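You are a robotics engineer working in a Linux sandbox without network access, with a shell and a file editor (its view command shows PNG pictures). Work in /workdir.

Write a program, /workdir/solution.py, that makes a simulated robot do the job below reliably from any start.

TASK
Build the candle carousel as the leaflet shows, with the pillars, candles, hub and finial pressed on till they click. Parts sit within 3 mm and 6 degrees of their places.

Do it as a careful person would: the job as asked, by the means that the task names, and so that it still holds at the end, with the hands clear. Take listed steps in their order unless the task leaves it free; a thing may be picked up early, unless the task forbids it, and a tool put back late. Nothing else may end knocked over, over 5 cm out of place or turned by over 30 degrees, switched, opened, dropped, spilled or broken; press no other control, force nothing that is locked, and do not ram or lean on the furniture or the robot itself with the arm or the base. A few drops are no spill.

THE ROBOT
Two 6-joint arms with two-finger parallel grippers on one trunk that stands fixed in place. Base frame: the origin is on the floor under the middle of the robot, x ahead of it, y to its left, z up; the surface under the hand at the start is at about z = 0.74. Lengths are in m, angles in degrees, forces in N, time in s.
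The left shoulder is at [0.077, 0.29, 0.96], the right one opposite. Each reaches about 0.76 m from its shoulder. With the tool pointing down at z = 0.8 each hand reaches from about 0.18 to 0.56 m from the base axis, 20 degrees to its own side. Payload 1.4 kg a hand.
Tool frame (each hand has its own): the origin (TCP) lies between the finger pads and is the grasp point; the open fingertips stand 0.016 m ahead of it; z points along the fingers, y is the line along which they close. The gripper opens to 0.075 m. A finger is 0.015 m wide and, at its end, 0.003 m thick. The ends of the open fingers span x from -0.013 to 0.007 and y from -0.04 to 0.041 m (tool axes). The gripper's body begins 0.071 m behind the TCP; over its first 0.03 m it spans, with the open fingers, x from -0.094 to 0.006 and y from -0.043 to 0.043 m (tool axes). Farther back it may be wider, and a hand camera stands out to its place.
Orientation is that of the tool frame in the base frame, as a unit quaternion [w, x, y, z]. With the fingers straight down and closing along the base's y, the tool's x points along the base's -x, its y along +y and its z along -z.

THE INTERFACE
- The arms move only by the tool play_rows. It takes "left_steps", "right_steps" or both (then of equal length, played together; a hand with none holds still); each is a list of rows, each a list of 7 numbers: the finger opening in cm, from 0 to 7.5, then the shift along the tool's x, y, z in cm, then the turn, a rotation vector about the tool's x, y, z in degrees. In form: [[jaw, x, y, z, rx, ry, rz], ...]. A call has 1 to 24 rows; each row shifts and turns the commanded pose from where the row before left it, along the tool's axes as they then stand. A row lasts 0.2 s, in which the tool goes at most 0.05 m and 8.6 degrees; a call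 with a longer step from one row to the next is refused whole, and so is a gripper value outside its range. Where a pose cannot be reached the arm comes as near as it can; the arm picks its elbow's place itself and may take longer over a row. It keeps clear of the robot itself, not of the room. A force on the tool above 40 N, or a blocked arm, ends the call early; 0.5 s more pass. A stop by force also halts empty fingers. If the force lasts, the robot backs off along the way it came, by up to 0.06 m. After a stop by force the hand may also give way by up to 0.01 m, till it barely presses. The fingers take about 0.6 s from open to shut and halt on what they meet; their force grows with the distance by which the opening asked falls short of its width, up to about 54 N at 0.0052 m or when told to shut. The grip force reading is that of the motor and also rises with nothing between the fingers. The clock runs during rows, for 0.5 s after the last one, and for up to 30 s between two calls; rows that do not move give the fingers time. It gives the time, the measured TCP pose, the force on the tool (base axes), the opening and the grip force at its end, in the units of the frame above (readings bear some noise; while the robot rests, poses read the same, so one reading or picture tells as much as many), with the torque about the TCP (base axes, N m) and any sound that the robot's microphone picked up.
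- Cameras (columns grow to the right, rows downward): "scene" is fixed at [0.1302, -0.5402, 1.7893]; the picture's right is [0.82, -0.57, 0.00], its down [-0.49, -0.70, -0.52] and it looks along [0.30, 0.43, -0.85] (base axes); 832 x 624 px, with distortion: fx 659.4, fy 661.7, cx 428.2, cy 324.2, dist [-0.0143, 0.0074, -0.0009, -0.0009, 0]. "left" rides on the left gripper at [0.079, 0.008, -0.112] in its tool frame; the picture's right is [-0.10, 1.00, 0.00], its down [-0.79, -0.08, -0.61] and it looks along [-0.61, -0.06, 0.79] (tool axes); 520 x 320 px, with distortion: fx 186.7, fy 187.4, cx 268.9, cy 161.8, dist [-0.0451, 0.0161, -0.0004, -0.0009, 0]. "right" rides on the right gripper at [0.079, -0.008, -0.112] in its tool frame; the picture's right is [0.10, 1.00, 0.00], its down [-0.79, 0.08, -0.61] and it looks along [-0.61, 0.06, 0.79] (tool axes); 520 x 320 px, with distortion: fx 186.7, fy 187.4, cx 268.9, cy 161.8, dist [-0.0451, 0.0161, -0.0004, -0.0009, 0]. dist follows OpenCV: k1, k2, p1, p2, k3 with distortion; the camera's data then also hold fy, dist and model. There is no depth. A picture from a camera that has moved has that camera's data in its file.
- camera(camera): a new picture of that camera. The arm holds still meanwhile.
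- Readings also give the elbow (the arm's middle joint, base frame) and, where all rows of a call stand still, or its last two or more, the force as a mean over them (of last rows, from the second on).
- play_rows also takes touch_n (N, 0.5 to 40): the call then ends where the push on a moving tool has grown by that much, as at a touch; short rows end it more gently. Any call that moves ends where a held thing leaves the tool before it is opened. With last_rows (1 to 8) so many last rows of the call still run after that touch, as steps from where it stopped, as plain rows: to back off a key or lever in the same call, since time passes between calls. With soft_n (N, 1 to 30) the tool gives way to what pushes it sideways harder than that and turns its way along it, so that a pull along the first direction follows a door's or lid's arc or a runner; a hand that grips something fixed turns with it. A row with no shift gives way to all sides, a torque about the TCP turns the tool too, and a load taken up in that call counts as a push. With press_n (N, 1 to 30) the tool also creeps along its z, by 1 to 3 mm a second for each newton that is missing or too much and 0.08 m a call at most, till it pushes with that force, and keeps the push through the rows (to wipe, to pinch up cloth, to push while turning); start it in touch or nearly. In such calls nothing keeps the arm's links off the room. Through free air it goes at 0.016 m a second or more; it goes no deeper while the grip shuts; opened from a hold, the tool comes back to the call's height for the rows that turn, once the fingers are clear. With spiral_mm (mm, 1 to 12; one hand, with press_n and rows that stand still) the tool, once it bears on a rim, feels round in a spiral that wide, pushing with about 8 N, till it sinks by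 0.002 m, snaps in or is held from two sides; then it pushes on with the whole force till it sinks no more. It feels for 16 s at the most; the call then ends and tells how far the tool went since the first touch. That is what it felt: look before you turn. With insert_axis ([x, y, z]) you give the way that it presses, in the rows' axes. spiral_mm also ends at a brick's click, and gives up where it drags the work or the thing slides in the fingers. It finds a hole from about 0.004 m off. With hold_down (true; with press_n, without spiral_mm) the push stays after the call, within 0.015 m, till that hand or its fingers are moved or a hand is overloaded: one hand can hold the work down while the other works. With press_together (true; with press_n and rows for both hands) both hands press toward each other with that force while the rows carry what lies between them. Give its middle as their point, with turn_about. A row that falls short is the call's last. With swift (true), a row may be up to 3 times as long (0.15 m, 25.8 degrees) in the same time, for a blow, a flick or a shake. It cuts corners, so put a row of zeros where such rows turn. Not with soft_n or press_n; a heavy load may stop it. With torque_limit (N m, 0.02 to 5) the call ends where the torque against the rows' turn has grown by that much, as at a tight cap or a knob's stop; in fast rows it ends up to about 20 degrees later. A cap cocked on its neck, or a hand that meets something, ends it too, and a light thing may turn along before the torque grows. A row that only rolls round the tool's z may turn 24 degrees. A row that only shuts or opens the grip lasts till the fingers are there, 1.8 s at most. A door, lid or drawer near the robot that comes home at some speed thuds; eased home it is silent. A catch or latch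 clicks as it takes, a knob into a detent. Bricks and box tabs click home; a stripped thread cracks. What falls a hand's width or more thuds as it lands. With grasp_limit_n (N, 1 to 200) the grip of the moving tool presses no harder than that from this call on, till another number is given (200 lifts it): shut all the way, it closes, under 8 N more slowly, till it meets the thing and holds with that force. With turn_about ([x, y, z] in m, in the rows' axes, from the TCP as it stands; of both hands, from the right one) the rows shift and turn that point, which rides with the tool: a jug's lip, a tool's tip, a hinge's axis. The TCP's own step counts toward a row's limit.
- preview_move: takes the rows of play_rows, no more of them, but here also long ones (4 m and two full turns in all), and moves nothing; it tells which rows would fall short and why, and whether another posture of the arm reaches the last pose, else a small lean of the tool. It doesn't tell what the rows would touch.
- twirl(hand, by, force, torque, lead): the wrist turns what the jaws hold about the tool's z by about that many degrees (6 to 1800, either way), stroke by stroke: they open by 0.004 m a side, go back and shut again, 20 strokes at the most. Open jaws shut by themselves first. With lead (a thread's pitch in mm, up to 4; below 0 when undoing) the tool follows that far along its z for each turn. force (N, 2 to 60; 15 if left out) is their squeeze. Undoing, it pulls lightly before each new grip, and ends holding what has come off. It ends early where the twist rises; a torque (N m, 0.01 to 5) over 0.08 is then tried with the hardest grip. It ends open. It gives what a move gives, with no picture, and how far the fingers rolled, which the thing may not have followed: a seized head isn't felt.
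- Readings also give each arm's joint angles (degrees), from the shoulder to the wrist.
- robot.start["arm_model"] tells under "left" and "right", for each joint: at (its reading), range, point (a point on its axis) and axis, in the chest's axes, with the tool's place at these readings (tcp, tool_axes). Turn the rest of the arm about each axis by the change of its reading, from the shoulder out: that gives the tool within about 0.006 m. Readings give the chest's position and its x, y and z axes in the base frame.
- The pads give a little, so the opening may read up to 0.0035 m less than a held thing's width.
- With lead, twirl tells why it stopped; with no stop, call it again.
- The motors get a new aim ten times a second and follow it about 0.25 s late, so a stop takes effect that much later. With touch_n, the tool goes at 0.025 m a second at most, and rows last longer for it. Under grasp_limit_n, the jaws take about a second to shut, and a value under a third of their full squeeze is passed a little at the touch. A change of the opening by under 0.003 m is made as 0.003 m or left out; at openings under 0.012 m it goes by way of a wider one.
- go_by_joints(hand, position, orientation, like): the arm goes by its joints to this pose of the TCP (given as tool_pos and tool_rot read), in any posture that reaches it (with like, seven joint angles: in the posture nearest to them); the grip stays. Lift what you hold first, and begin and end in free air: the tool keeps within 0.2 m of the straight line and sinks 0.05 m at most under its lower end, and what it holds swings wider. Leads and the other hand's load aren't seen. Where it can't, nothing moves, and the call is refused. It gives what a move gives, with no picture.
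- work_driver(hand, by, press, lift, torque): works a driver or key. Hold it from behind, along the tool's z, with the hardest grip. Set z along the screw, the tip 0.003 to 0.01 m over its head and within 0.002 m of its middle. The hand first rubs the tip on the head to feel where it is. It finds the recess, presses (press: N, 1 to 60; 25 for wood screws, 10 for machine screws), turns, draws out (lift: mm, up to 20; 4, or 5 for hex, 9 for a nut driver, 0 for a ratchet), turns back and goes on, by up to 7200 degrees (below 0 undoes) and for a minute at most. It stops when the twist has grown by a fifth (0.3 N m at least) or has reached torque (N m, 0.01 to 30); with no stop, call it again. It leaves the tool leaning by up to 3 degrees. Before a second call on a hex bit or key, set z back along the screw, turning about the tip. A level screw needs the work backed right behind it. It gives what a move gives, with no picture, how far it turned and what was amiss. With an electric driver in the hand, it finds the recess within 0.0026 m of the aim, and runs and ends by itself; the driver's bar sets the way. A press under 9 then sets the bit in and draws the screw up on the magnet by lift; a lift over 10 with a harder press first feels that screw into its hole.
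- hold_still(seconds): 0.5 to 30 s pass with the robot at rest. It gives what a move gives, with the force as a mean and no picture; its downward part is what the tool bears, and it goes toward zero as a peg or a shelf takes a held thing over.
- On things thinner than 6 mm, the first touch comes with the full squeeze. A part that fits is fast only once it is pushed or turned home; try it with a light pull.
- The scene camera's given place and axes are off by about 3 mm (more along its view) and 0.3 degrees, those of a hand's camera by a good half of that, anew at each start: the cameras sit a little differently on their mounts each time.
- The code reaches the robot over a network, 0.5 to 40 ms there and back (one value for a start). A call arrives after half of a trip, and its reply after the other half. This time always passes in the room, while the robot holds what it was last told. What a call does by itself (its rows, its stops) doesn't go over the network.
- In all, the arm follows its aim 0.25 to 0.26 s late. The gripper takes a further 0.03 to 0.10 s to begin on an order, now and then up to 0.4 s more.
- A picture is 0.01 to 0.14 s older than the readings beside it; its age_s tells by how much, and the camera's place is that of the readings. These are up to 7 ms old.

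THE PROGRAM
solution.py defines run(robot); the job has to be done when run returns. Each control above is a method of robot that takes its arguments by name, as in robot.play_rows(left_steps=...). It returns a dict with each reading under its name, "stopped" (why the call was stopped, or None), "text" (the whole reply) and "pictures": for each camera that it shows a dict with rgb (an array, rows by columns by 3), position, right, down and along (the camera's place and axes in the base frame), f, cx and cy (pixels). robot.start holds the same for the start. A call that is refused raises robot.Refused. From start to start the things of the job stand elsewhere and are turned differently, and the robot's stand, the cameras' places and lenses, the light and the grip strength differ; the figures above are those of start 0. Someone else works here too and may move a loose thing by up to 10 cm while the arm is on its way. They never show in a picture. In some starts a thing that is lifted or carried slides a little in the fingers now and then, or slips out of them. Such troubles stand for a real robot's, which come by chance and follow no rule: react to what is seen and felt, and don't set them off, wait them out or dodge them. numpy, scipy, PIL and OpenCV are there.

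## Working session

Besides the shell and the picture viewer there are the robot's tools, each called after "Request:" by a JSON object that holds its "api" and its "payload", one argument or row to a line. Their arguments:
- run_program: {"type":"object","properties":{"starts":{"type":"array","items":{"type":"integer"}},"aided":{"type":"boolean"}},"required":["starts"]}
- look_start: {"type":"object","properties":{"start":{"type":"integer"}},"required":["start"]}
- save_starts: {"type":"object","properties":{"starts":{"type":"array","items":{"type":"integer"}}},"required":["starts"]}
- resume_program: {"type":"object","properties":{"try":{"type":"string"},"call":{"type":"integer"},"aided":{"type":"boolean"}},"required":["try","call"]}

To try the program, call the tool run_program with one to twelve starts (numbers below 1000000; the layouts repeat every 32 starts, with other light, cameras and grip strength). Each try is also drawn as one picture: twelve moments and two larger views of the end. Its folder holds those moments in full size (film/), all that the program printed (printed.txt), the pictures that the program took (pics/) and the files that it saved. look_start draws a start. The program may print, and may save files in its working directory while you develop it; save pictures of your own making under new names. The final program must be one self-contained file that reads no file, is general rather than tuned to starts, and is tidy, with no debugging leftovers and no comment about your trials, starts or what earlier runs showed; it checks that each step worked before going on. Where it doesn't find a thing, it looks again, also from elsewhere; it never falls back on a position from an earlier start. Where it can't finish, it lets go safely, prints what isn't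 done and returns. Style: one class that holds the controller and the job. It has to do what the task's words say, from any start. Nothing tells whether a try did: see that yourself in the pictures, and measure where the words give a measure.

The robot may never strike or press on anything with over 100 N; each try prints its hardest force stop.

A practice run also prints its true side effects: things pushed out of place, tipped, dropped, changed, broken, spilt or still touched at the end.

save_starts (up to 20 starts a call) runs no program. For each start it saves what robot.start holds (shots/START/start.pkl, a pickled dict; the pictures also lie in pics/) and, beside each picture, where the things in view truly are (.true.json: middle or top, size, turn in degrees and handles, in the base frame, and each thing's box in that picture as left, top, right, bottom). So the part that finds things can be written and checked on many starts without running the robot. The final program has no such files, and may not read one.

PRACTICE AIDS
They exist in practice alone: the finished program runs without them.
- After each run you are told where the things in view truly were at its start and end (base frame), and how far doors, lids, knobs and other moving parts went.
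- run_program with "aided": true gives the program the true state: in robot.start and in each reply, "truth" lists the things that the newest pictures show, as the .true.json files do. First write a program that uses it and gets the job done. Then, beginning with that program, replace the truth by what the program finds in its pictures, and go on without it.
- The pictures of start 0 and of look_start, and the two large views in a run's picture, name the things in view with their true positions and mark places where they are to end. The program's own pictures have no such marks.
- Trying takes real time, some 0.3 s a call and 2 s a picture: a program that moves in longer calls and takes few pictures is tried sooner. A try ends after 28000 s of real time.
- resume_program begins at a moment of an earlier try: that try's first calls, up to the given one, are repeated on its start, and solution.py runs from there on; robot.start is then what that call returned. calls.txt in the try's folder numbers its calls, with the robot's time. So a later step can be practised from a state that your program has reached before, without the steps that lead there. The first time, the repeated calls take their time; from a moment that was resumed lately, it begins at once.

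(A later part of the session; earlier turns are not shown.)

```bash
cd /workdir; cat src/f_control.py
```

```text
from e_body import *
# ---------------------------------------------------------------- the controller and the job

WIDE, EMPTY = 0.075, 0.003
TOUCHING = np.array([14, 14, 7])     # force readings that the joints' friction does not explain
POKE, REGRIP = 60 * DEG, 4.0     # the rotor's turn by one poke, and the cost of gripping anew
SURVEY = ((0.22, 0.12), (0.1, 0.1), (0.12, 0.44), (0.36, 0.42))     # from the table's near edge and to the side
KIT = {"leaflet": 1, "base": 1, "tray": 1, "rack": 1, "yoke": 1, "turntable": 1, "block": 1, "hub": 1, "pillar": 3,
       "candle": 3, "vane": 6, "tree": 3, "finial": 1}


class Trouble(Exception):
    """A step that did not work as planned."""


@dataclass(eq=False)
class Arm:
    name: str
    foot: np.ndarray
    hand: Frame                 # anchored at the reading
    camera: Frame
    fingers: list
    command: np.ndarray
    jaw: float = WIDE
    opening: float = WIDE
    joints: np.ndarray = None
    force: np.ndarray = None
    load: Frame = None


@dataclass(order=True)
class Sighting:
    """A pose that a picture suggests for a thing, with the share of its edges that are seen there."""
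    merit: float = 0
    share: float = 0
    T: np.ndarray = field(default=None, compare=False)
    holder: Frame = field(default=None, compare=False)
    size: int = field(default=0, compare=False)
    hits: float = field(default=0, compare=False)


@dataclass
class Station:
    """A place for a part, after a turn of the rotor: by arm and grip, the cost of holding it there and the tool's pose."""
    place: Place
    turn: float
    penalty: float
    costs: np.ndarray
    tools: np.ndarray


@dataclass(eq=False)
class Move:
    """One carry (or, with no grip, drag) of a part to a place, after a turn of the rotor.

    `hold` is the tool's pose in the part's frame.
    """
    cost: float = np.inf
    part: Frame = None
    arm: Arm = None
    grip: Grip = None
    hold: np.ndarray = None
    place: Place = None
    turn: float = 0.0

    def __lt__(self, other):
        return self.cost < other.cost


class Carousel:
    """Finds the kit's parts, builds the carousel from them and checks each step."""

    def __init__(self, robot):
        self.robot = robot
        self.state, self.covariance, self.used = np.zeros(330), np.zeros((330, 330)), 0
        self.things, self.robot_parts, self.snaps, self.pops = [], [], 0, 0
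        self.arms = [self.make_arm(name, robot.start) for name in HANDS]
        self.scene = self.track(Frame(camera_pose(robot.start["pictures"]["scene"])), spread(3, 0.3, 4))
        self.kit = [Frame(pose(), None, kind, SHAPES[kind]) for kind, count in KIT.items() for _ in range(count)]
        self.table, self.rng, self.tried = np.array([(0.35, -0.5), (0.8, 0.6)]), np.random.default_rng(0), []
        self.probe, self.fallen, self.served, self.pressings, self.setbacks = Frame(pose()), set(), set(), {}, 0
        self.seats = {kind: [Place(self.first(host), at, depth, force) for at in poses]
                      for kind, (host, poses, depth, force) in SEATS.items()}
        self.read(robot.start)

    def first(self, kind):
        return next(thing for thing in self.kit if thing.kind == kind)

    def riders(self, thing):
        """The thing and the known things that move with it."""
        return [rider for rider in self.things if any(frame is thing for frame, _, _ in lineage(rider))]

    def other(self, arm):
        return self.arms[1 - self.arms.index(arm)]

    def make_arm(self, name, start):
        reading = tool_pose(start, name)
        hand = self.track(Frame(reading), ARM_SPREAD)
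        hand.error[6:10] = SAG
        camera = self.track(Frame(inv(reading) @ camera_pose(start["pictures"][name]), hand), spread(1.8, 0.2))
        fingers = [Frame(pose(), hand, "finger", shape) for shape in FINGER_SHAPES]
        self.robot_parts += fingers + [Frame(pose(), hand, "palm", PALM_SHAPE)]
        foot = np.add(start["chest position"], start["arm_model"][name]["point"][0])
        return Arm(name, foot, hand, camera, fingers, reading)

    # ------------------------------------------------------------ the joint estimate

    def track(self, frame, deviations):
        """Let the frame's error start afresh at zero with these standard deviations."""
        if not len(frame.rows):
            frame.rows = np.arange(self.used, self.used + len(deviations))
            frame.error, frame.basis = self.state[self.used:self.used + len(deviations)], np.eye(6, len(deviations))
            self.used += len(deviations)
        frame.error[:] = self.covariance[frame.rows] = self.covariance[:, frame.rows] = 0
        self.loosen(frame, deviations)
        return frame

    def loosen(self, frame, deviations):
        self.covariance[frame.rows, frame.rows] += deviations ** 2

    def assume(self, thing, T, parent, deviations, pivot=None):
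        """Take the thing to have pose T and to move with that parent; it may be turned about its pivot."""
        thing.parent, thing.anchor = parent, T if parent is None else inv(parent.T) @ T
        self.track(thing, deviations)
        thing.basis[:3, 3:] = skew(thing.anchor[:3, :3] @ (thing.shape.centre if pivot is None else pivot))

    def doubt(self, frame):
        """Standard deviations of the frame's pose in its parent."""
        return np.sqrt(np.diag(frame.basis @ self.covariance[np.ix_(frame.rows, frame.rows)] @ frame.basis.T))

    def fit(self, views, wanted, free, reaches, prior=None):
        """Move the free frames till the wanted things' outlines lie on the pictures' edges.

        Returns the outlines, and the rows and information with which `learn` narrows the covariance.
        """
        rows = np.concatenate([frame.rows for frame in free])
        prior = self.state.copy() if prior is None else prior
        spread_of, found, information = self.covariance[np.ix_(rows, rows)], [], np.zeros((len(rows), len(rows)))
        for stage, reach in enumerate(reaches):
            if stage % 2 == 0:
                found = [o for view in views for o in outlines(view, wanted, self.things + self.robot_parts, reach=reach)]
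            for _ in range(2 if found else 0):
                rates, offsets, trust = edge_equations(found, free, reach)
                drift = (self.state - prior)[rows]
                offsets = offsets + rates @ drift
                for scale in (reach, 0.5 * reach, max(0.6, 0.3 * reach)):
                    weight = trust / (1 + ((offsets - rates @ drift) / scale) ** 2) ** 2 / max(1, reach / 2) ** 2
                    information = rates.T @ (rates * weight[:, None])
                    gain = np.linalg.solve(np.eye(len(rows)) + information @ spread_of, rates.T @ (weight * offsets))
                    drift = spread_of @ gain
                self.state[:] = prior + self.covariance[:, rows] @ gain
        for outline in found:
            match(outline, 1.5)
        return found, (rows, information)

    def learn(self, rows, information):
        columns = self.covariance[:, rows]
        self.covariance -= columns @ np.linalg.solve(np.eye(len(rows)) + information @ columns[rows],
                                                     information) @ columns.T
        self.covariance = (self.covariance + self.covariance.T) / 2

    # ------------------------------------------------------------ moving

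    def read(self, reply):
        """Take over the readings of both arms."""
        for arm in self.arms:
            joints = np.delete(reply[arm.name + "_joint angles"], 2) * DEG
            if arm.joints is not None:
                rows, kept = arm.hand.rows[-6:], math.exp(-np.linalg.norm(joints - arm.joints) / (25 * DEG))
                self.state[rows] *= kept
                self.covariance[rows] *= kept
                self.covariance[:, rows] *= kept
                self.covariance[rows, rows] += (1 - kept ** 2) * SLACK ** 2
            arm.joints, arm.opening, arm.force = joints, reply[arm.name + "_opening"], reply[arm.name + "_ft_force"]
            arm.hand.anchor, arm.hand.basis = tool_pose(reply, arm.name), error_basis(arm, joints)
            for finger, sign in zip(arm.fingers, (1, -1)):
                finger.anchor = pose(sign * arm.opening / 2 * Y)

    def play(self, arm, targets, pressing=False):
        """Command the tool through these poses, one row each where they are near enough. Returns the last reply."""
        targets = [T for start, end in zip([arm.command, *targets], targets) for T in line(start, end, 0.048)]
        for first in range(0, len(targets), 24):
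            rows, command = [], arm.command
            for T in targets[first:first + 24]:
                step = inv(command) @ T
                row = np.r_[100 * arm.jaw, 100 * step[:3, 3], rotvec(step[:3, :3]) / DEG].round(2)
                command = command @ pose(row[1:4] / 100, rot(row[4:] * DEG))
                rows.append(row.tolist())
            try:
                reply = self.robot.play_rows(**{arm.name + "_steps": rows})
            except self.robot.Refused as refusal:
                raise Trouble(f"a move was refused: {refusal}") from refusal
            self.read(reply)
            heard = "".join(reply["text"].split("heard:")[1:])
            self.snaps += heard.count("snap") + heard.count("click")
            self.pops += heard.count("pop")
            held_up = reply["stopped"] or "out of reach" in reply["text"]
            arm.command = arm.hand.anchor if held_up else command
            if arm.load and arm.opening < EMPTY:
                raise Trouble(f"the {arm.load.kind} slipped out")
            if held_up and not pressing:
                raise Trouble(f"the {arm.name} arm was held up")
            if held_up:
                break
        return reply

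    def glide(self, arm, goal, stride=0.012, **options):
        """Move the tool straight to a true pose."""
        return self.play(arm, line(arm.command, reading_for(arm, goal), stride), **options)

    def set_jaw(self, arm, jaw):
        arm.jaw = min(jaw, WIDE)
        self.play(arm, [arm.command])

    def settle(self, arm, goal, across, along):
        """Creep to a true pose despite friction, unless something is in the way."""
        for _ in range(6):
            miss = gap(arm.hand.T, goal)
            if np.linalg.norm(miss[:2]) < across and abs(miss[2]) < along or (np.abs(arm.force) > TOUCHING).any():
                break
            self.play(arm, line(arm.command, nudged(arm.command, miss * (1, 1, 0.8, 0.5, 0.5, 0.5)), 0.006))

    def rotor(self):
        """The built-in things that turn with the turntable."""
        return [thing for thing in self.riders(self.first("turntable")) if thing.seat]

    def turning(self, turn):
        """The motion of the rotor when it is turned so far."""
        axle = self.seats["turntable"][0].T
        return axle @ spin(turn) @ inv(axle)

    def solids(self, ignored=None, turn=0.0):
        """What an arm has to keep clear of, also as it would stand after a turn of the rotor."""
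        rotor, motion = self.rotor() if turn else (), self.turning(turn)
        return [(TRUNK, pose())] + [(thing.shape, motion @ thing.T if thing in rotor else thing.T)
                                    for thing in self.things if thing is not ignored]

    def room(self, arm, q, balls, solids):
        """The arm's clearance from the solids and from the other arm in each of these postures."""
        other = self.other(arm)
        centres, radii = body_balls(arm, q, balls)
        theirs, their_radii = body_balls(other, other.joints[None], BULK)
        ours, our_radii = body_balls(arm, q, BULK)
        apart = np.linalg.norm(ours[:, :, None] - theirs[0], axis=-1) - our_radii[:, None] - their_radii
        return np.minimum(clearance(centres, radii, solids), apart.min((1, 2)))

    def route(self, arm, goal):
        """A clear way to a true pose, as postures with their clearances."""
        balls = hand_balls(max(arm.jaw, arm.opening))
        balls = np.vstack([balls, load_balls(arm.load)]) if arm.load else balls
        solids, start = self.solids(arm.load), arm.hand.T
        (first, last), (_, slack) = joints_for(arm, np.array([start, goal]))
        if slack < -3 * DEG:
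            raise Trouble(f"out of the {arm.name} arm's reach")
        ends = self.room(arm, np.array([first, last]), balls, solids)
        for batch, plans in enumerate(via_postures(arm, start, goal, self.rng)):
            paths = [posture_path(arm, [first, *vias, last]) for vias in plans]
            rooms = np.split(self.room(arm, np.vstack([q for q, _ in paths]), balls, solids),
                             np.cumsum([len(q) for q, _ in paths])[:-1])
            options = []
            for (q, travelled), room in zip(paths, rooms):
                away = np.maximum(np.array([travelled, travelled[-1] - travelled]) - 0.06, 0)
                needed = np.minimum((np.minimum(ends - 2 * MM, 0.8 * ends)[:, None] + 0.15 * away).min(0), (14 - batch) * MM)
                if (room >= needed).all():
                    options.append(((np.diff(travelled) / stride_for(room[1:])).sum(), q, travelled, room))
            if options:
                return min(options, key=lambda option: option[0])[1:]
        raise Trouble(f"no clear way for the {arm.name} arm")

    def travel(self, arm, goal):
        """Move to a true pose around whatever stands in the way, slowly where there is little room."""
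        q, travelled, room = self.route(arm, goal)
        stride = np.minimum(stride_for(room), 0.012 + 0.4 * np.minimum(travelled, travelled[-1] - travelled))
        clock = np.r_[0, np.cumsum(np.diff(travelled) / np.minimum(stride[1:], stride[:-1]))]
        ticks = np.linspace(0, clock[-1], math.ceil(clock[-1] + 0.01) + 1)[1:]
        q = np.stack([np.interp(ticks, clock, column) for column in q.T], 1)
        self.play(arm, list(reading_for(arm, linkage(arm, q)[2])))
        arm.command = nudged(arm.command, gap(arm.command, arm.hand.anchor) * (0.3, 0.3, 0.45, 0.3, 0.3, 0.3))

    def park(self, arm):
        if np.abs(arm.joints - PARKED).max() > 10 * DEG:
            self.travel(arm, linkage(arm, PARKED)[2])

    # ------------------------------------------------------------ looking

    def picture(self, arm=None):
        name = arm.name if arm else "scene"
        return make_view(self.robot.camera(camera=name)["pictures"][name], arm.camera if arm else self.scene)

    def look(self, arm=None):
        return self.align(self.picture(arm))

    def align(self, view):
        """Bring the estimate into line with a picture."""
        arm, prior = next((arm for arm in self.arms if arm.camera is view.camera), None), self.state.copy()
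        wanted = self.things + (arm.fingers if arm and not arm.load else [])
        free = list({frame: 0 for end in wanted + [view.camera] for frame, _, _ in lineage(end) if len(frame.rows)})
        for thing in self.things:
            self.loosen(thing, spread(0.1, 0.05, 0.03))
        unsure = self.doubt(arm.hand)[3:].max() / DEG if arm else 0
        if unsure > 0.6:
            fixed = [thing for thing in wanted if thing.parent is not arm.hand]
            turn = best_turn(view, outlines(view, fixed, self.things + self.robot_parts, 6, 8), min(6, 2.5 * unsure))
            nudge = gap(arm.hand.T, view.T @ pose(R=rot(turn)) @ inv(arm.camera.local))
            pull = self.covariance[:, arm.hand.rows] @ arm.hand.basis.T
            self.state += pull @ np.linalg.solve(arm.hand.basis @ pull[arm.hand.rows], nudge)
        found, evidence = self.fit([view], wanted, free, (6, 4, 3, 2, 1.5) if unsure > 0.6 else (4, 3, 2, 1.5), prior)
        self.learn(*evidence)
        view.cache["found"] = found
        return view

    def find_spin(self, view, thing, most, bias=0):
        """Spin a thing, with what it bears, by the angle up to `most` at which a picture shows most of their edges."""
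        anchors, merits = thing.anchor @ spin(np.arange(-most, most + 0.01, 3 * DEG)), []
        for thing.anchor in anchors:
            found = outlines(view, self.riders(thing), self.things + self.robot_parts)
            for outline in found:
                match(outline, 2)
            merits.append(sum((o.trust * np.exp(-(o.offsets / 2.5) ** 2) - 0.3).sum() for o in found))
        merits[len(merits) // 2] += bias
        self.note("spin", thing.kind, round(3 * int(np.argmax(merits)) - most / DEG), bias, int(max(merits) - merits[len(merits) // 2]), int(max(merits) - np.median(merits)))
        thing.anchor = anchors[np.argmax(merits)]
        self.loosen(thing, spread(0, 0, 0, 3))
```

```bash
cd /workdir; cat src/g_find.py
```

```text
    # ------------------------------------------------------------ finding things

    def note(self, *a): pass

    def measure_table(self, view):
        """Widen the table's known bounds to where the picture shows its top."""
        grid = np.stack(np.meshgrid(np.arange(0.1, 1.1, 0.005), np.arange(-0.8, 0.95, 0.005), TABLE_Z, indexing="ij"), -1)[:, :, 0]
        pixels = project(view, grid)
        green = (sample(SHARES[colour_codes(view), TABLE], pixels) > 0.95) & in_picture(view, pixels)
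        inner = grid[green & (green.sum(0) > 20) & (green.sum(1) > 20)[:, None]][:, :2]
        self.table = np.array([np.vstack([self.table[:1], inner]).min(0), np.vstack([self.table[1:], inner]).max(0)])

    def perches(self, kind):
        """Whether things of this kind may lie on top of others."""
        return kind in PERCHING or kind in self.fallen

    def suppose(self, thing, T, holder=None):
        """Take a loose thing to be about there: in a holder, on the bare table, or perched on something."""
        if holder is not None:
            return self.assume(thing, T, holder, spread(0.5, 2, 0.3, 5), TIPS.get(thing.kind, np.zeros(3)))
        if self.perches(thing.kind) and self.gaps(thing, T).min() < 6 * MM:
            return self.assume(thing, T, None, spread(6, 8, 5))
        self.assume(thing, T, None, spread(6, 0, 0, 8) if thing.kind in FLAT and tilt_of(T) < DEG else spread(6, 1.5, 0.5, 8))

    def gaps(self, thing, T):
        """How far points of a thing in this pose are from the other things."""
        points = apply(T, surface(thing.kind)[0])
        return np.min([np.ones(len(points))] + [
            distance(other.shape, apply(inv(other.T), points)) for other in self.things if other is not thing
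            and np.linalg.norm(other.T[:3, 3] - T[:3, 3]) < 2 * (other.shape.radius + thing.shape.radius)], 0)

    def topples(self, thing, T):
        """Whether nothing would keep a thing in this pose."""
        points = apply(T, surface(thing.kind)[0])
        borne = points[(points[:, 2] < TABLE_Z + 8 * MM) | (self.gaps(thing, T) < 8 * MM)] - apply(T, thing.shape.centre)
        return not len(borne) or (borne @ about(Z, ALL_ROUND)[:, 0].T).max(0).min() < -10 * MM

    def sight(self, canvas, T, holder, size):
        """Fit the probe to the picture from this pose on, and tell how well a patch of that size bears it out."""
        probe = self.probe
        self.suppose(probe, T, holder)
        share, count = agreement(self.fit([canvas.view], [probe], [probe], (4, 3, 2, 1.5))[0])
        (gain,), (seen,), (area,), hits = *colour_fit(canvas, probe.kind, probe.T[None]), share * count
        self.tried.append((probe.kind, share, count, gain / area, gain/max(seen,size,1), area, holder is not None, probe.T))
        if count < 12 or gain < (0.05 * seen if holder else max(0.25 * seen, 0.2 * area)):
            return Sighting()
        share += 0.6 * max(gain / max(area, size) - 0.45, 0)
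        if holder is None:
            share *= (1 - 2 * (self.gaps(probe, probe.T) < -2.5 * MM).mean()) * (1 - 0.3 * self.topples(probe, probe.T))
        return Sighting(max(share, 0) ** 2 * gain, share, probe.T, holder, size, hits)

    def best_sighting(self, canvas, poses, holder, size):
        """The best that can be made of some guessed poses."""
        kind, best, tried = self.probe.kind, Sighting(), []
        gains, seen, areas = colour_fit(canvas, kind, np.array(poses))
        for k in np.argsort(-gains):
            if best.share > 1.05 and kind not in self.fallen or len(tried) >= 10 or gains[k] < max((0.05 if holder else 0.2) * areas[k], 0.7 * gains.max()):
                break
            if not any(alike(kind, poses[k], other) for other in tried):
                best = max(best, self.sight(canvas, poses[k], holder, size))
                tried += [poses[k], self.probe.T]
        turns = TURNS.get(kind, ()) if best.share > 0.3 else ()
        return max([best] + [self.sight(canvas, best.T @ spin(turn * DEG), holder, size) for turn in turns])

    def sightings(self, canvas, kind):
        """Things of one kind that a picture shows, in holders and lying about, as long as more turn up."""
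        self.probe.kind, self.probe.shape, fresh = kind, SHAPES[kind], True
        sockets = [([holder.T @ at], holder, 0) for name, at in SOCKETS.get(kind, []) for holder in self.things
                   if holder.kind == name]
        sockets += [([seat.T], seat.host, 0) for seat in self.vacant(kind) if seat in self.served]
        rests = RESTS[kind] + FALLS.get(kind, []) * (kind in self.fallen)
        while fresh:
            fresh, patches = False, ((guesses(canvas, kind, rests, self.perches(kind), blob, self.rng), None, len(blob))
                                     for blob in blobs(canvas, kind))
            for batches in (sockets, patches):
                least = 0.7 if kind in PERCHING else 0.6
                for sighting in sorted((self.best_sighting(canvas, *batch) for batch in batches), key=lambda s: -s.share):
                    if sighting.share > least and self.sight(canvas, sighting.T, sighting.holder, sighting.size).share > least:
                        fresh = batches is patches
                        paint(canvas, [self.probe])
                        yield sighting

    def check_built(self, view):
        """Notice when a picture shows that the rotor has spun or that a built-in part has left its seat."""
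        built = [thing for thing in self.things if thing.seat and thing.parent is thing.seat.host]
        if not built or not shows(view, self.first("base"), 0.4):
            return
        share, count = agreement([o for o in view.cache["found"] if o.thing in built and o.thing.kind in POKES])
        if count > 40 and share < 0.3:
            self.find_spin(view, self.first("turntable"), math.pi, 0.25 * count)
            self.align(view)
        for thing in built:
            share, count = agreement(view.cache["found"], thing)
            if count > 25 and share < 0.2 and len(self.riders(thing)) == 1:
                others = [other for other in self.things if other is not thing] + self.robot_parts
                (gain,), _, (area,) = colour_fit(make_canvas(view, others, self.table), thing.kind, thing.T[None])
                self.note("GONE?", thing.kind, "%.2f/%d %.2f" % (share, count, gain / area), thing.T[:3, 3] / MM)
                if gain < -0.3 * area:
                    self.lose(thing)

    def review(self, view, suspect=None):
        """Search a picture for what is missing, and for loose things that are suspect or do not show where they should."""
        self.measure_table(view)
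        self.check_built(view)
        if self.first("leaflet") in self.things:
            beneath = inv(self.first("leaflet").T)
            self.things = [thing for thing in self.things if thing.kind == "leaflet" or thing not in self.loose()
                           or apply(beneath, thing.T[:3, 3])[0] < 0.02 or abs(apply(beneath, thing.T[:3, 3])[1]) > 0.23]
        shares = {o.thing: agreement([o]) for o in view.cache.get("found", ())}
        doubted = {thing: share for thing, (share, count) in shares.items()
                   if thing in self.loose() and count >= 12 and (share < 0.6 or thing is suspect)}
        if not doubted and len(self.things) == len(self.kit):
            return
        self.things = [thing for thing in self.things if thing not in doubted]
        canvas = make_canvas(view, self.things + self.robot_parts, self.table)
        for kind in KIT:
            unsure = []
            for thing in (thing for thing in doubted if thing.kind == kind):
                (gain,), (seen,), (area,) = colour_fit(canvas, kind, thing.T[None])
                self.note("DOUBT", kind, "%.2f/%d" % shares[thing], "%.2f %.2f" % (gain / area, seen / area), thing.T[:3, 3] / MM)
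                if seen < 0.3 * area and gain > -0.15 * area:
                    self.things.append(thing)
                    paint(canvas, [thing])
                elif gain > -0.15 * area:
                    unsure.append(thing)
            missing = [thing for thing in self.kit if thing.kind == kind and thing not in self.things + unsure]
            sightings = self.sightings(canvas, kind)
            while missing + unsure and (sighting := next(sightings, None)):
                middle = apply(sighting.T, SHAPES[kind].centre)
                near = [one for one in unsure if np.linalg.norm(apply(one.T, one.shape.centre) - middle) < 30 * MM]
                for thing in (near or missing or sorted(unsure, key=doubted.get) * bool(sighting.share > 0.9))[:1]:
                    self.note("SIGHT", kind, "%.2f" % sighting.share, "was %.2f" % doubted[thing] if thing in doubted else "new", sighting.T[:3, 3] / MM, bool(sighting.holder), gap(thing.T, sighting.T)[:3] / MM if thing in doubted else "")
                    if thing in missing or sighting.share > doubted[thing] + 0.3 or not alike(kind, sighting.T, thing.T):
                        self.suppose(thing, nearest_turn(sighting.T, thing.T, SYMMETRY.get(kind)), sighting.holder)
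                        self.learn(*self.fit([view], [thing], [thing], (2, 1.5))[1])
                    thing.seat = next((seat for seat in self.vacant(kind) if seat.host is sighting.holder
                                       and np.linalg.norm(gap(seat.T, thing.T)[:3]) < seat.depth - 3 * MM), None)
                    self.things.append(thing)
                    (missing if thing in missing else unsure).remove(thing)
            self.things += unsure
            paint(canvas, unsure)

    def loose(self):
        """The known things that are neither built in nor held."""
        return [thing for thing in self.things if thing.seat is None and all(thing is not arm.load for arm in self.arms)]

    def vantage(self, arm, point, distance, floor=0.0, along=Z):
        """A clear pose, with the hand above some height, from which the arm's camera sees a point, best along a line."""
        count, camera = 1500, arm.camera.local
        tools = pose(np.zeros(3), hand_axes(self.rng.uniform(-math.pi, math.pi, count), self.rng.uniform(-0.4, 1.1, count)))
        aims = tools[:, :3, :3] @ camera[:3, :3] @ unit(np.array([0, -0.35, 1]))
        lengths = distance * self.rng.uniform(0.8, 1.5, count)
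        tools[:, :3, 3] = point - lengths[:, None] * aims - tools[:, :3, :3] @ camera[:3, 3]
        q, slack = joints_for(arm, tools)
        costs = 5 * lengths - 2 * np.abs(aims @ along) + 0.5 * np.abs(q - arm.joints) @ LEVERS
        balls, solids = hand_balls(max(arm.jaw, arm.opening)), self.solids()
        screens = [(thing.shape, thing.T) for thing in self.things + self.robot_parts
                   if thing.parent is not arm.hand]
        for k in np.argsort(costs):
            if (slack[k] > 8 * DEG and apply(tools[k], balls[:, :3])[:, 2].min() > floor
                    and self.room(arm, q[k:k + 1], balls, solids)[0] > 25 * MM
                    and cast(screens, point - lengths[k] * aims[k], aims[k:k + 1])[0][0] > 0.8 * lengths[k]):
                return tools[k]
        raise Trouble(f"the {arm.name} camera cannot see there")

    def survey(self):
        """Find the kit with the fixed camera, then with the hands' cameras, which also sets the arms right."""
        self.review(self.picture())
        for arm in self.arms:
            self.park(arm)
        self.review(self.look())
        for arm in self.arms:
            for x, y in SURVEY:
                self.travel(arm, self.vantage(arm, np.array([self.table[0, 0] + x, -SIDE[arm.name] * y, TABLE_Z]), 0.36, 0.97))
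                self.review(self.look(arm))
            self.park(arm)
        for kind in KIT:
            if kind in ("leaflet", "base") or kind in SEATS:
                self.search(kind, 6 if kind != "base" else 20)

    def search(self, kind, views):
        """Look for the missing things of a kind near where they were last, and from elsewhere."""
        for count in range(views):
            missing = [thing for thing in self.kit if thing.kind == kind and thing not in self.things]
            if not missing:
                return
            point = np.r_[self.rng.uniform(self.table[0] + 0.05, np.minimum(self.table[1], 0.8) - 0.08), TABLE_Z]
            if missing[0].T[2, 3] > 0 and count % 3 != 2 and count < 9:
                point[:2] = missing[0].T[:2, 3] + self.rng.normal(0, 0.015 * count, 2)
            arm = self.arms[int(point[1] < self.rng.uniform(-0.1, 0.15))]
            self.note("SEARCH", kind, point / MM, arm.name)
            try:
                self.engage(arm, WIDE)
                self.travel(arm, self.vantage(arm, point, 0.25, 0.86 if kind in PERCHING else 0.97))
                self.review(self.look(arm))
            except Trouble:
                self.review(self.look())
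        self.setbacks += 2
```

```bash
cd /workdir; cat src/h_plan.py; cat dev.py; cat sol_dev.py
```

```text
    # ------------------------------------------------------------ choosing grips and places

    def rate(self, arm, tools, jaw, solids, place=None, own=(), ease=0):
        """The cost of each tool pose (for a part at some place), come to from above or behind; infinite if impossible.

        `ease` narrows the margins, for a pose that was rated before and has only changed a little.
        """
        least_slack, least_room = (2 - 2 * ease) * DEG, (0.5 - 1.5 * ease) * MM
        rise, fussiness = (HOVER, 0) if place is None else (self.rise(place), (place.depth > 0) + place.clicks)
        costs, flat = np.full(tools.shape[:-2], np.inf), tools.reshape(-1, 4, 4)
        lowest = (flat[:, 2, :3] @ HAND_BALLS[:, :3].T + flat[:, 2, 3:] - HAND_BALLS[:, 3]).min(1)
        chosen = np.flatnonzero((lowest > TABLE_Z) & (joints_for(arm, flat)[1] > -4 * DEG))
        if len(chosen):
            both = np.stack([flat[chosen], backed(flat[chosen]), raised(flat[chosen], rise)])
            slack = joints_for(arm, reading_for(arm, both))[1].min(0)
            chosen, both, slack = chosen[slack > least_slack], both[:, slack > least_slack], slack[slack > least_slack]
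        if len(chosen):
            q, balls = joints_for(arm, both)[0], hand_balls(jaw)
            centres, radii = body_balls(arm, q[0], balls)
            room, roofed = clearance(centres, radii, solids + list(own)), np.zeros(len(chosen))
            for postures in q[1:]:
                clear = room > least_room
                room[clear] = np.minimum(room[clear], clearance(*body_balls(arm, postures[clear], balls), solids))
            for back in (10 * MM, 22 * MM):
                clear = room > least_room
                room[clear] = np.minimum(room[clear], clearance(centres[clear] - back * both[0, clear, None, :3, 2], radii,
                                                                solids + list(own)))
            roofed[room > least_room] = clearance(centres[room > least_room] + 0.11 * Z, radii, solids) < 0
            wrist = np.abs(q[0, :, 4] - math.pi / 2) / (70 * DEG)
            cost = 2 * np.exp(-slack / (6 * DEG)) + 3 * np.exp(-room / (3 * MM)) + 2 * wrist ** 4 + 2 * roofed
            cost += fussiness * np.maximum(softness(arm, q[0]) / MM - 6, 0) / 3.5
            costs.reshape(-1)[chosen] = np.where(room > least_room, cost, np.inf)
        return costs

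    def variety(self, costs):
        """Chance costs that grow with each setback, so that what has failed is not just done again."""
        return min(self.setbacks, 4) * self.rng.uniform(-0.3, 1.5, costs.shape)

    def rise(self, place):
        """From how far above a part comes down to a place."""
        return HOVER + place.depth + ROD_OVER_PEGS * (place in self.seats["yoke"])

    def station(self, part, place, penalty=0.0, turn=0.0, wanted=None, besides=()):
        """Rate the wanted grips (by arm) on a part at a place, with the rotor turned so far."""
        holds = np.array([grip.hold for grip in GRIPS[part.kind]])
        wanted = np.ones((len(self.arms), len(holds)), bool) if wanted is None else wanted
        wanted = wanted & [place.host is None or not grip.askew for grip in GRIPS[part.kind]]
        T, solids = self.turning(turn) @ place.T, self.solids(part, turn) + list(besides)
        tools = (T @ spin(KEYED.get(part.kind, ALL_ROUND)))[:, None] @ holds
        costs = np.full((len(self.arms), *tools.shape[:2]), np.inf)
        for arm, cost, chosen in zip(self.arms, costs, wanted):
            cost[:, chosen] = self.rate(arm, tools[:, chosen], JAWS[part.kind], solids, place, [(part.shape, T)])
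        return Station(place, turn, penalty, costs.min(1), tools[costs.argmin(1), np.arange(len(holds))])

    def spot(self, part):
        """The place at which a part is now."""
        return Place(part.parent, part.local)

    def vacant(self, kind):
        return [seat for seat in self.seats.get(kind, []) if all(thing.seat is not seat for thing in self.things)]

    def goals(self, kind):
        """The seats that may be filled next, with penalties and the turns of the rotor that come first."""
        seats = self.vacant(kind)
        if not any(thing.kind == POKED.get(kind) for thing in self.rotor()):
            furthest = max(seat.T[0, 3] for seat in seats)
            return [(seat, 30 * (furthest - seat.T[0, 3]) * (kind not in POKED), 0.0) for seat in seats]
        goals = []
        for yaw in ALL_ROUND if kind != "finial" else ALL_ROUND[:4] - 15 * DEG:
            turn, seat = min(((wrap(yaw - yaw_of(seat.at)), seat) for seat in seats), key=lambda pair: abs(pair[0]))
            pokes = math.ceil(abs(turn) / POKE - 0.01)
            goals.append((seat, 1.2 * pokes, turn * (pokes > 0)))
        return goals

    def stops(self, part, count):
        """Places, with penalties, where a part can be set down to be gripped anew."""
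        sockets = [Place(holder, at, SOCKET_DEPTHS[part.kind]) for name, at in SOCKETS.get(part.kind, [])
                   for holder in self.things if holder.kind == name]
        stops = [(place, REGRIP + 1) for place in sockets
                 if self.gaps(part, raised(place.T, place.depth + 5 * MM)).min() > 2 * MM]
        rng, edge = np.random.default_rng(0), self.table[0, 0]
        for x, y, yaw in rng.uniform((edge + 0.03, -0.45, -math.pi), (0.62, 0.55, math.pi), (12 * count, 3)):
            *angles, penalty = STANDS[part.kind][rng.integers(len(STANDS[part.kind]))]
            T = pose((x, y, 0), about(Z, yaw)) @ resting(part.kind, *angles)
            if (len(stops) < count and apply(T, part.shape.edge_points)[:, 0].min() > edge + 0.02
                    and self.gaps(part, T).min() > 20 * MM):
                stops.append((Place(None, T), REGRIP + penalty))
        return stops

    def drops(self, load, count):
        """Places close above the table, with penalties, where a load can be let go however it sits in the hand."""
        balls, places = hand_balls(JAWS[load.kind]), []
        for x, y, *angles in self.rng.uniform((self.table[0, 0] + 0.1, -0.4, -2, -0.3), (0.58, 0.5, 2, 1.1), (count, 4)):
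            tool = pose((x, y, 0), hand_axes(*angles))
            underside = apply(tool @ load.local, load.shape.edge_points)[:, 2].min()
            lowest = min(underside, (apply(tool, balls[:, :3])[:, 2] - balls[:, 3]).min() - 3 * MM)
            T = raised(tool @ load.local, TABLE_Z - lowest)
            if self.gaps(load, T).min() > 30 * MM:
                places.append((Place(None, T), 200 * (underside - lowest)))
        return places

    def cheapest(self, part, start, stations, remaining):
        """The best move of a part to one of the stations, given what remains to be done from each."""
        best, (extra, after) = Move(), grip_table(part.kind)
        for station, rest in zip(stations, remaining):
            costs = start.costs + extra + station.costs[:, after] + rest + self.variety(start.costs)
            a, k = np.unravel_index(costs.argmin(), costs.shape)
            best = min(best, Move(costs[a, k], part, self.arms[a], GRIPS[part.kind][k], inv(part.T) @ start.tools[a, k],
                                  station.place, station.turn))
        return best

    def plan(self, part, count):
        """The first move of the cheapest way to seat a part, by way of at most two of so many stops."""
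        start, (extra, after) = self.station(part, self.spot(part)), grip_table(part.kind)
        if np.isinf(start.costs).all():
            return Move()
        wanted = np.array([np.isin(np.arange(len(after)), after if count else after[np.isfinite(costs)])
                           for costs in start.costs])
        goals = [self.station(part, *goal, wanted) for goal in self.goals(part.kind)]
        stops, onward = [self.station(part, *stop) for stop in self.stops(part, count)] if count else [], []
        seating = np.min([goal.costs[:, after] + goal.penalty for goal in goals], 0)
        for _ in range(2):
            onward = [(stop.costs + extra + seating).min() + stop.penalty for stop in stops]
            seating = np.min([seating] + [stop.costs[:, after] + cost for stop, cost in zip(stops, onward)], 0)
        return self.cheapest(part, start, goals + stops, [goal.penalty for goal in goals] + onward)

    def choose(self, parts):
        """The next move for one of some like parts; stops are only thought of when the direct ways are poor."""
        move = Move()
        for count, enough in ((0, 2.5), (40, 6.5), (200, 20)):
            for part in parts:
                if move.cost > enough * (1 + (count == 40 and part is not parts[0])):
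                    move = min(move, self.plan(part, count))
        return move

    def destination(self, arm, wish):
        """The place, and the tool's pose there, for the load as it is held: the one wished for, its like or a stop."""
        part, solids = arm.load, self.solids(arm.load)
        spins = spin(KEYED.get(part.kind, np.arange(72) * 5 * DEG)) @ inv(part.local)
        square = part.kind != "vane" or abs(part.local[1, 1]) > math.cos(10 * DEG)
        likes = self.vacant(part.kind) if wish in self.seats[part.kind] else [wish] * (wish is not None)
        for places in (lambda: [(like, 3 * (like is not wish)) for like in likes], lambda: self.stops(part, 40),
                       lambda: self.stops(part, 200), lambda: self.drops(part, 200)):
            best = Move()
            for place, penalty in places():
                if square or place.host is None:
                    costs = self.rate(arm, place.T @ spins, JAWS[part.kind], solids, place, ease=1) + penalty
                    best = min(best, Move(costs.min(), hold=place.T @ spins[costs.argmin()], place=place))
            if best.cost < np.inf:
                return best.place, best.hold
        raise Trouble(f"there is no place for the {part.kind}")

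    def clearing(self):
        """A carry or drag that takes a part away from where the finished carousel would keep the hands from it."""
        base = self.first("base")
        outline = [(OUTLINE, base.T)]
        for part in self.loose():
            if part.kind in ("vane", "finial") and np.linalg.norm(part.T[:3, 3] - base.T[:3, 3]) < 0.3:
                extra, here = grip_table(part.kind)[0], self.spot(part)
                start, later = self.station(part, here), self.station(part, here, besides=outline)
                if np.isinf(start.costs).all() and (move := self.plan_drag(part)).part:
                    return move
                if (later.costs + extra).min() > (start.costs + extra).min() + 2:
                    stops = [self.station(part, *stop, besides=outline) for stop in self.stops(part, 60)]
                    move = self.cheapest(part, start, stops, [stop.penalty + (stop.costs + extra).min() for stop in stops])
                    if move.part:
                        return move
        return None

    def stroke(self, waypoints):
        """The cost, arm and tool pose with which a shut gripper's tip best follows these (point, solids) pairs."""
        options = []
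        for arm in self.arms:
            costs, tools = 1 + TOUCHES[:, 2, 2], [pose(point - TOUCH_POINTS, TOUCHES) for point, _ in waypoints]
            for poses, (_, solids) in zip(tools, waypoints):
                able = np.isfinite(costs)
                costs[able] += self.rate(arm, poses[able], 0, solids) / len(waypoints)
            costs += self.variety(costs)
            options.append(Move(costs.min(), arm=arm, hold=tools[0][costs.argmin()]))
        return min(options)

    def poke_point(self, thing, angle):
        """Where the fingertip is at this angle from a built-in tree or vane."""
        (radius, height, _, _), seat = POKES[thing.kind], thing.seat
        return apply(seat.host.T, polar(radius, math.atan2(seat.at[1, 3], seat.at[0, 3]) + angle, height))

    def plan_poke(self, kind, turn):
        """The best way to turn the rotor so far by pushing one of its trees or vanes along."""
        lead, best = math.copysign(POKES[kind][2], turn), Move()
        for thing in self.rotor():
            if thing.kind == kind:
                best = min(best, replace(self.stroke([(self.poke_point(thing, angle - lead), self.solids(turn=angle))
                                                      for angle in np.linspace(0, turn + 0.3 * lead, 4)]), part=thing))
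        return best

    def handles(self, part):
        """Points on top of a lying part at which a fingertip can press on it."""
        above = apply(part.T, HANDLES.get(part.kind, [part.shape.centre])) + 0.3 * Z
        return [point - cast([(part.shape, part.T)], point, -Z[None])[0][0] * Z for point in above]

    def plan_drag(self, part):
        """The best way to slide a part under a fingertip to where the arms get at it more easily."""
        def awkwardness(shift):
            middle = apply(part.T, part.shape.centre) + shift
            return min(abs(np.linalg.norm((middle - arm.foot)[:2]) - 0.42) for arm in self.arms)

        solids, best, room = self.solids(part), Move(), min(self.gaps(part, part.T).min() - 1 * MM, 6 * MM)
        shifts = [polar(length, angle) for length in (0.04, 0.08, 0.12) for angle in ALL_ROUND]
        shifts = [shift for shift in shifts if awkwardness(shift) < awkwardness(0) - 0.02
                  and all(self.gaps(part, pose(share * shift) @ part.T).min() > room for share in (0.25, 0.5, 0.75, 1))]
        for shift in sorted(shifts, key=awkwardness)[:8]:
            for point in self.handles(part):
                move = self.stroke([(point + share * shift + 2 * MM * Z, solids) for share in (0, 0.5, 1)])
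                best = min(best, replace(move, cost=move.cost + 30 * awkwardness(shift), part=part,
                                         hold=inv(part.T) @ move.hold, place=Place(None, pose(shift) @ part.T)))
        return best
"""development helpers: logging subclass, overlays"""
import sys,os,time,pickle; sys.path.insert(0,'/workdir')
from job import *
np.set_printoptions(precision=1,suppress=True,linewidth=190)
def draw(view,things,scale=2,crop=None,only=None,col=(0,255,255)):
    im=cv2.resize(np.clip(view.image[...,::-1],0,255).astype(np.uint8),None,fx=scale,fy=scale,interpolation=cv2.INTER_CUBIC)
    eye=view.T[:3,3]; solids=[(t.shape,t.T) for t in things]
    for t,(sh,T) in zip(things,solids):
        if only is not None and t not in only: continue
        p,_=outline_points(sh,apply(inv(T),eye)); p=apply(T,p)
        uv=project(view,p); ok=in_picture(view,uv)
        if not ok.any(): continue
        p=p[ok];uv=uv[ok]
        dep=cast(solids,eye,unit(p-eye))[0]
        for u in uv[dep>np.linalg.norm(p-eye,axis=1)-1e-3]:
            x,y=np.round((u+0.5)*scale-0.5).astype(int); im[y:y+1+(scale>4),x:x+1+(scale>4)]=col
    if crop is not None:
        x,y,w=crop; pad=int(w*scale)+2
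        im=cv2.copyMakeBorder(im,pad,pad,pad,pad,0); x0=int((np.clip(x,0,view.image.shape[1])-w/2)*scale)+pad;y0=int((np.clip(y,0,view.image.shape[0])-w/2)*scale)+pad
        im=im[y0:y0+int(w*scale),x0:x0+int(w*scale)]
    return im
def tile(ims,cols,out='/workdir/v/m.png'):
    h=max(i.shape[0] for i in ims);w=max(i.shape[1] for i in ims);rows=(len(ims)+cols-1)//cols
    M=np.zeros((rows*h,cols*w,3),np.uint8)
    for k,i in enumerate(ims): M[k//cols*h:k//cols*h+i.shape[0],k%cols*w:k%cols*w+i.shape[1]]=i
    cv2.imwrite(out,M)
def extra(r):
    std=('t:','left_','right_','chest','left joints','right joints')
    return ' | '.join(l for l in r['text'].split('\n') if l and not l.startswith(std) and (not l.startswith('stops so') or r['stopped']))
def mm(d): return np.r_[d[:3]/MM,d[3:]/DEG]
class Counted:
    def __init__(s,r): s.r=r; s.calls=0; s.start=r.start; s.Refused=r.Refused; s.spent=0
    def __getattr__(s,n):
        f=getattr(s.r,n)
        def g(*a,**k):
            s.calls+=1; t=time.time()
            try:
                s.last=f(*a,**k); return s.last
            finally: s.spent+=time.time()-t
        return g
class _P(pickle.Pickler):
    def persistent_id(s,o):
        if isinstance(o,Shape):
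            for k,v in _shapes().items():
                if v is o: return k
class _U(pickle.Unpickler):
    def persistent_load(s,k): return _shapes()[k]
def _shapes(): return {**SHAPES,'f0':FINGER_SHAPES[0],'f1':FINGER_SHAPES[1],'palm':PALM_SHAPE}
class Halt(Exception): pass
MAXTROUBLE,MAXREAL,STOPAT=12,3300,()
class Dev(Carousel):
    def checkpoint(s,name):
        d={k:v for k,v in s.__dict__.items() if k not in('robot','f','last','survey','tried')}; d['tried']=[]; d['calls']=s.robot.calls
        _P(open(f'{name}.ck','wb')).dump(d); s.p('CHECKPOINT',name,'call',s.robot.calls,'real %.0f robot %.0f'%(time.time()-s.t0,s.robot.spent))
    @classmethod
    def restore(c,robot,path):
        s=c.__new__(c); s.__dict__.update(_U(open(path,'rb')).load()); s.robot=Counted(robot); s.robot.calls=s.calls; s.troubles=0; s.__dict__.setdefault('setbacks',0)
        if 'pressings' not in s.__dict__:
            s.pressings={t:(.1 if t.kind=='pillar' else 1.5) for t in s.kit if t.seat}
            for k,(h,ps,dp,f) in SEATS.items():
                for p,at in zip(s.seats[k],ps): p.at,p.depth,p.force=at,dp,f; p.__dict__.pop('clicks',None)
        s.__dict__.setdefault('clicks',0); s.f=open('log.txt','w'); s.t0=time.time(); os.makedirs('looks',exist_ok=True)
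        seen=set()
        def walk(o):
            if id(o) in seen: return
            seen.add(id(o))
            if isinstance(o,Frame) and len(o.rows): o.error=s.state[o.rows[0]:o.rows[-1]+1]
            if isinstance(o,(list,tuple,set)): [walk(x) for x in o]
            elif isinstance(o,dict): [walk(x) for x in list(o.values())+list(o)]
            elif hasattr(o,'__dataclass_fields__') and not isinstance(o,Shape): [walk(x) for x in vars(o).values()]
        walk([v for k,v in s.__dict__.items() if k not in('robot','f')])
        if int(os.path.basename(os.path.dirname(path))[:3])<27:
            for a in s.arms:
                for j in ((0,5) if a.name=='left' else (4,)):
                    k=a.hand.rows[j]; s.state[k]*=-1; s.covariance[k]*=-1; s.covariance[:,k]*=-1
                a.hand.basis=error_basis(a,a.joints)
        return s
    verbose=True
    def __init__(s,robot):
        s.f=open('log.txt','w'); s.n=0; s.t0=time.time(); s.t=0; os.makedirs('looks',exist_ok=True)
        super().__init__(Counted(robot))
    def note(s,*a):
        if a[0]=='STEP':
            s.f.write('\n'); s.checkpoint('c%d'%s.robot.calls); s.tried=[]
        s.p('  ',*a)
        s.troubles=getattr(s,'troubles',0)+(a[0] in('TROUBLE','REPRESS'))
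        if s.troubles>MAXTROUBLE or time.time()-s.t0>MAXREAL or a[0]=='STEP' and a[1] in STOPAT or os.path.exists('/workdir/STOP'): raise Halt(a)
    def p(s,*a): print(f'[{s.t:.0f}]',*a,file=s.f,flush=True)
    def play(s,arm,targets,**o):
        try: r=super().play(arm,targets,**o)
        except Trouble:
            r=s.robot.last; s.p('HELD UP',r['stopped'],extra(r),arm.hand.T[:3,3]/MM,r[arm.name+'_ft_force']); raise
        s.t=r['t']; s.last=r
        pickle.dump((arm.name,arm.foot,arm.command,arm.hand.anchor,arm.hand.T,r[arm.name+'_ft_force'],r[arm.name+'_ft_torque'],r['t'],bool(o)),open('plays.pkl','ab'))
        if s.verbose or extra(r): s.p(' play',arm.name[0],len(targets),o or '','at',arm.hand.T[:3,3]/MM,'w',round(arm.opening/MM,1),extra(r))
        return r
    def picture(s,arm=None):
        v=super().picture(arm); s.n+=1; v.cache['n']=s.n; return v
    def snap(s,v,tag=''):
        th=s.things+s.robot_parts
        pickle.dump(dict(image=np.clip(v.image,0,255).astype(np.uint8),K=v.K,dist=v.dist,T=v.T,tag=tag,things=[(t.kind,t.T) for t in th],hands=[a.hand.T for a in s.arms]),open(f'looks/{v.cache["n"]:03d}.pkl','wb'))
    def align(s,v):
        arm=next((a for a in s.arms if a.camera is v.camera),None); before=arm.hand.T if arm else s.scene.T; t=time.time()
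        super().align(v); f=v.cache['found']
        s.p('LOOK',v.cache['n'],arm.name if arm else 'scene','moved',mm(gap(before,arm.hand.T if arm else s.scene.T)),'%.2fs'%(time.time()-t),' '.join('%s %.2f/%d'%(o.thing.kind[:4],*agreement([o])) for o in f if len(o.points)>15 and (agreement([o])[0]<.55 or arm and o.thing is arm.load)))
        s.snap(v); return v
def load_look(path):
    d=pickle.load(open(path,'rb')); v=View(d['image'].astype(np.float32),d['K'],d['dist'],Frame(d['T'])); th=[];k=0
    for kind,T in d['things']:
        sh=FINGER_SHAPES[k%2] if kind=='finger' else PALM_SHAPE if kind=='palm' else SHAPES[kind]; k+=kind=='finger'
        th.append(Frame(T,None,kind,sh))
    return v,th,d
import sys; sys.path.insert(0,'/workdir')
import os
os.environ['OMP_NUM_THREADS']=os.environ['OPENBLAS_NUM_THREADS']='1'
from dev import *
import traceback
RESUME=None
def run(robot):
    if RESUME: s=Dev.restore(robot,'/workdir/runs/'+RESUME); s.survey=lambda:None
    else: s=Dev(robot)
    s.verbose=False; import job; job.print=lambda *a: None if a[0]=='Setback:' else print(*a)
    try: s.run()
    except Halt as h: print('HALT',h)
    except Exception: s.p(traceback.format_exc()); print(traceback.format_exc()[-300:])
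    print('real %.0fs robot %.0fs clicks %d'%(time.time()-s.t0,s.t,s.clicks))
```

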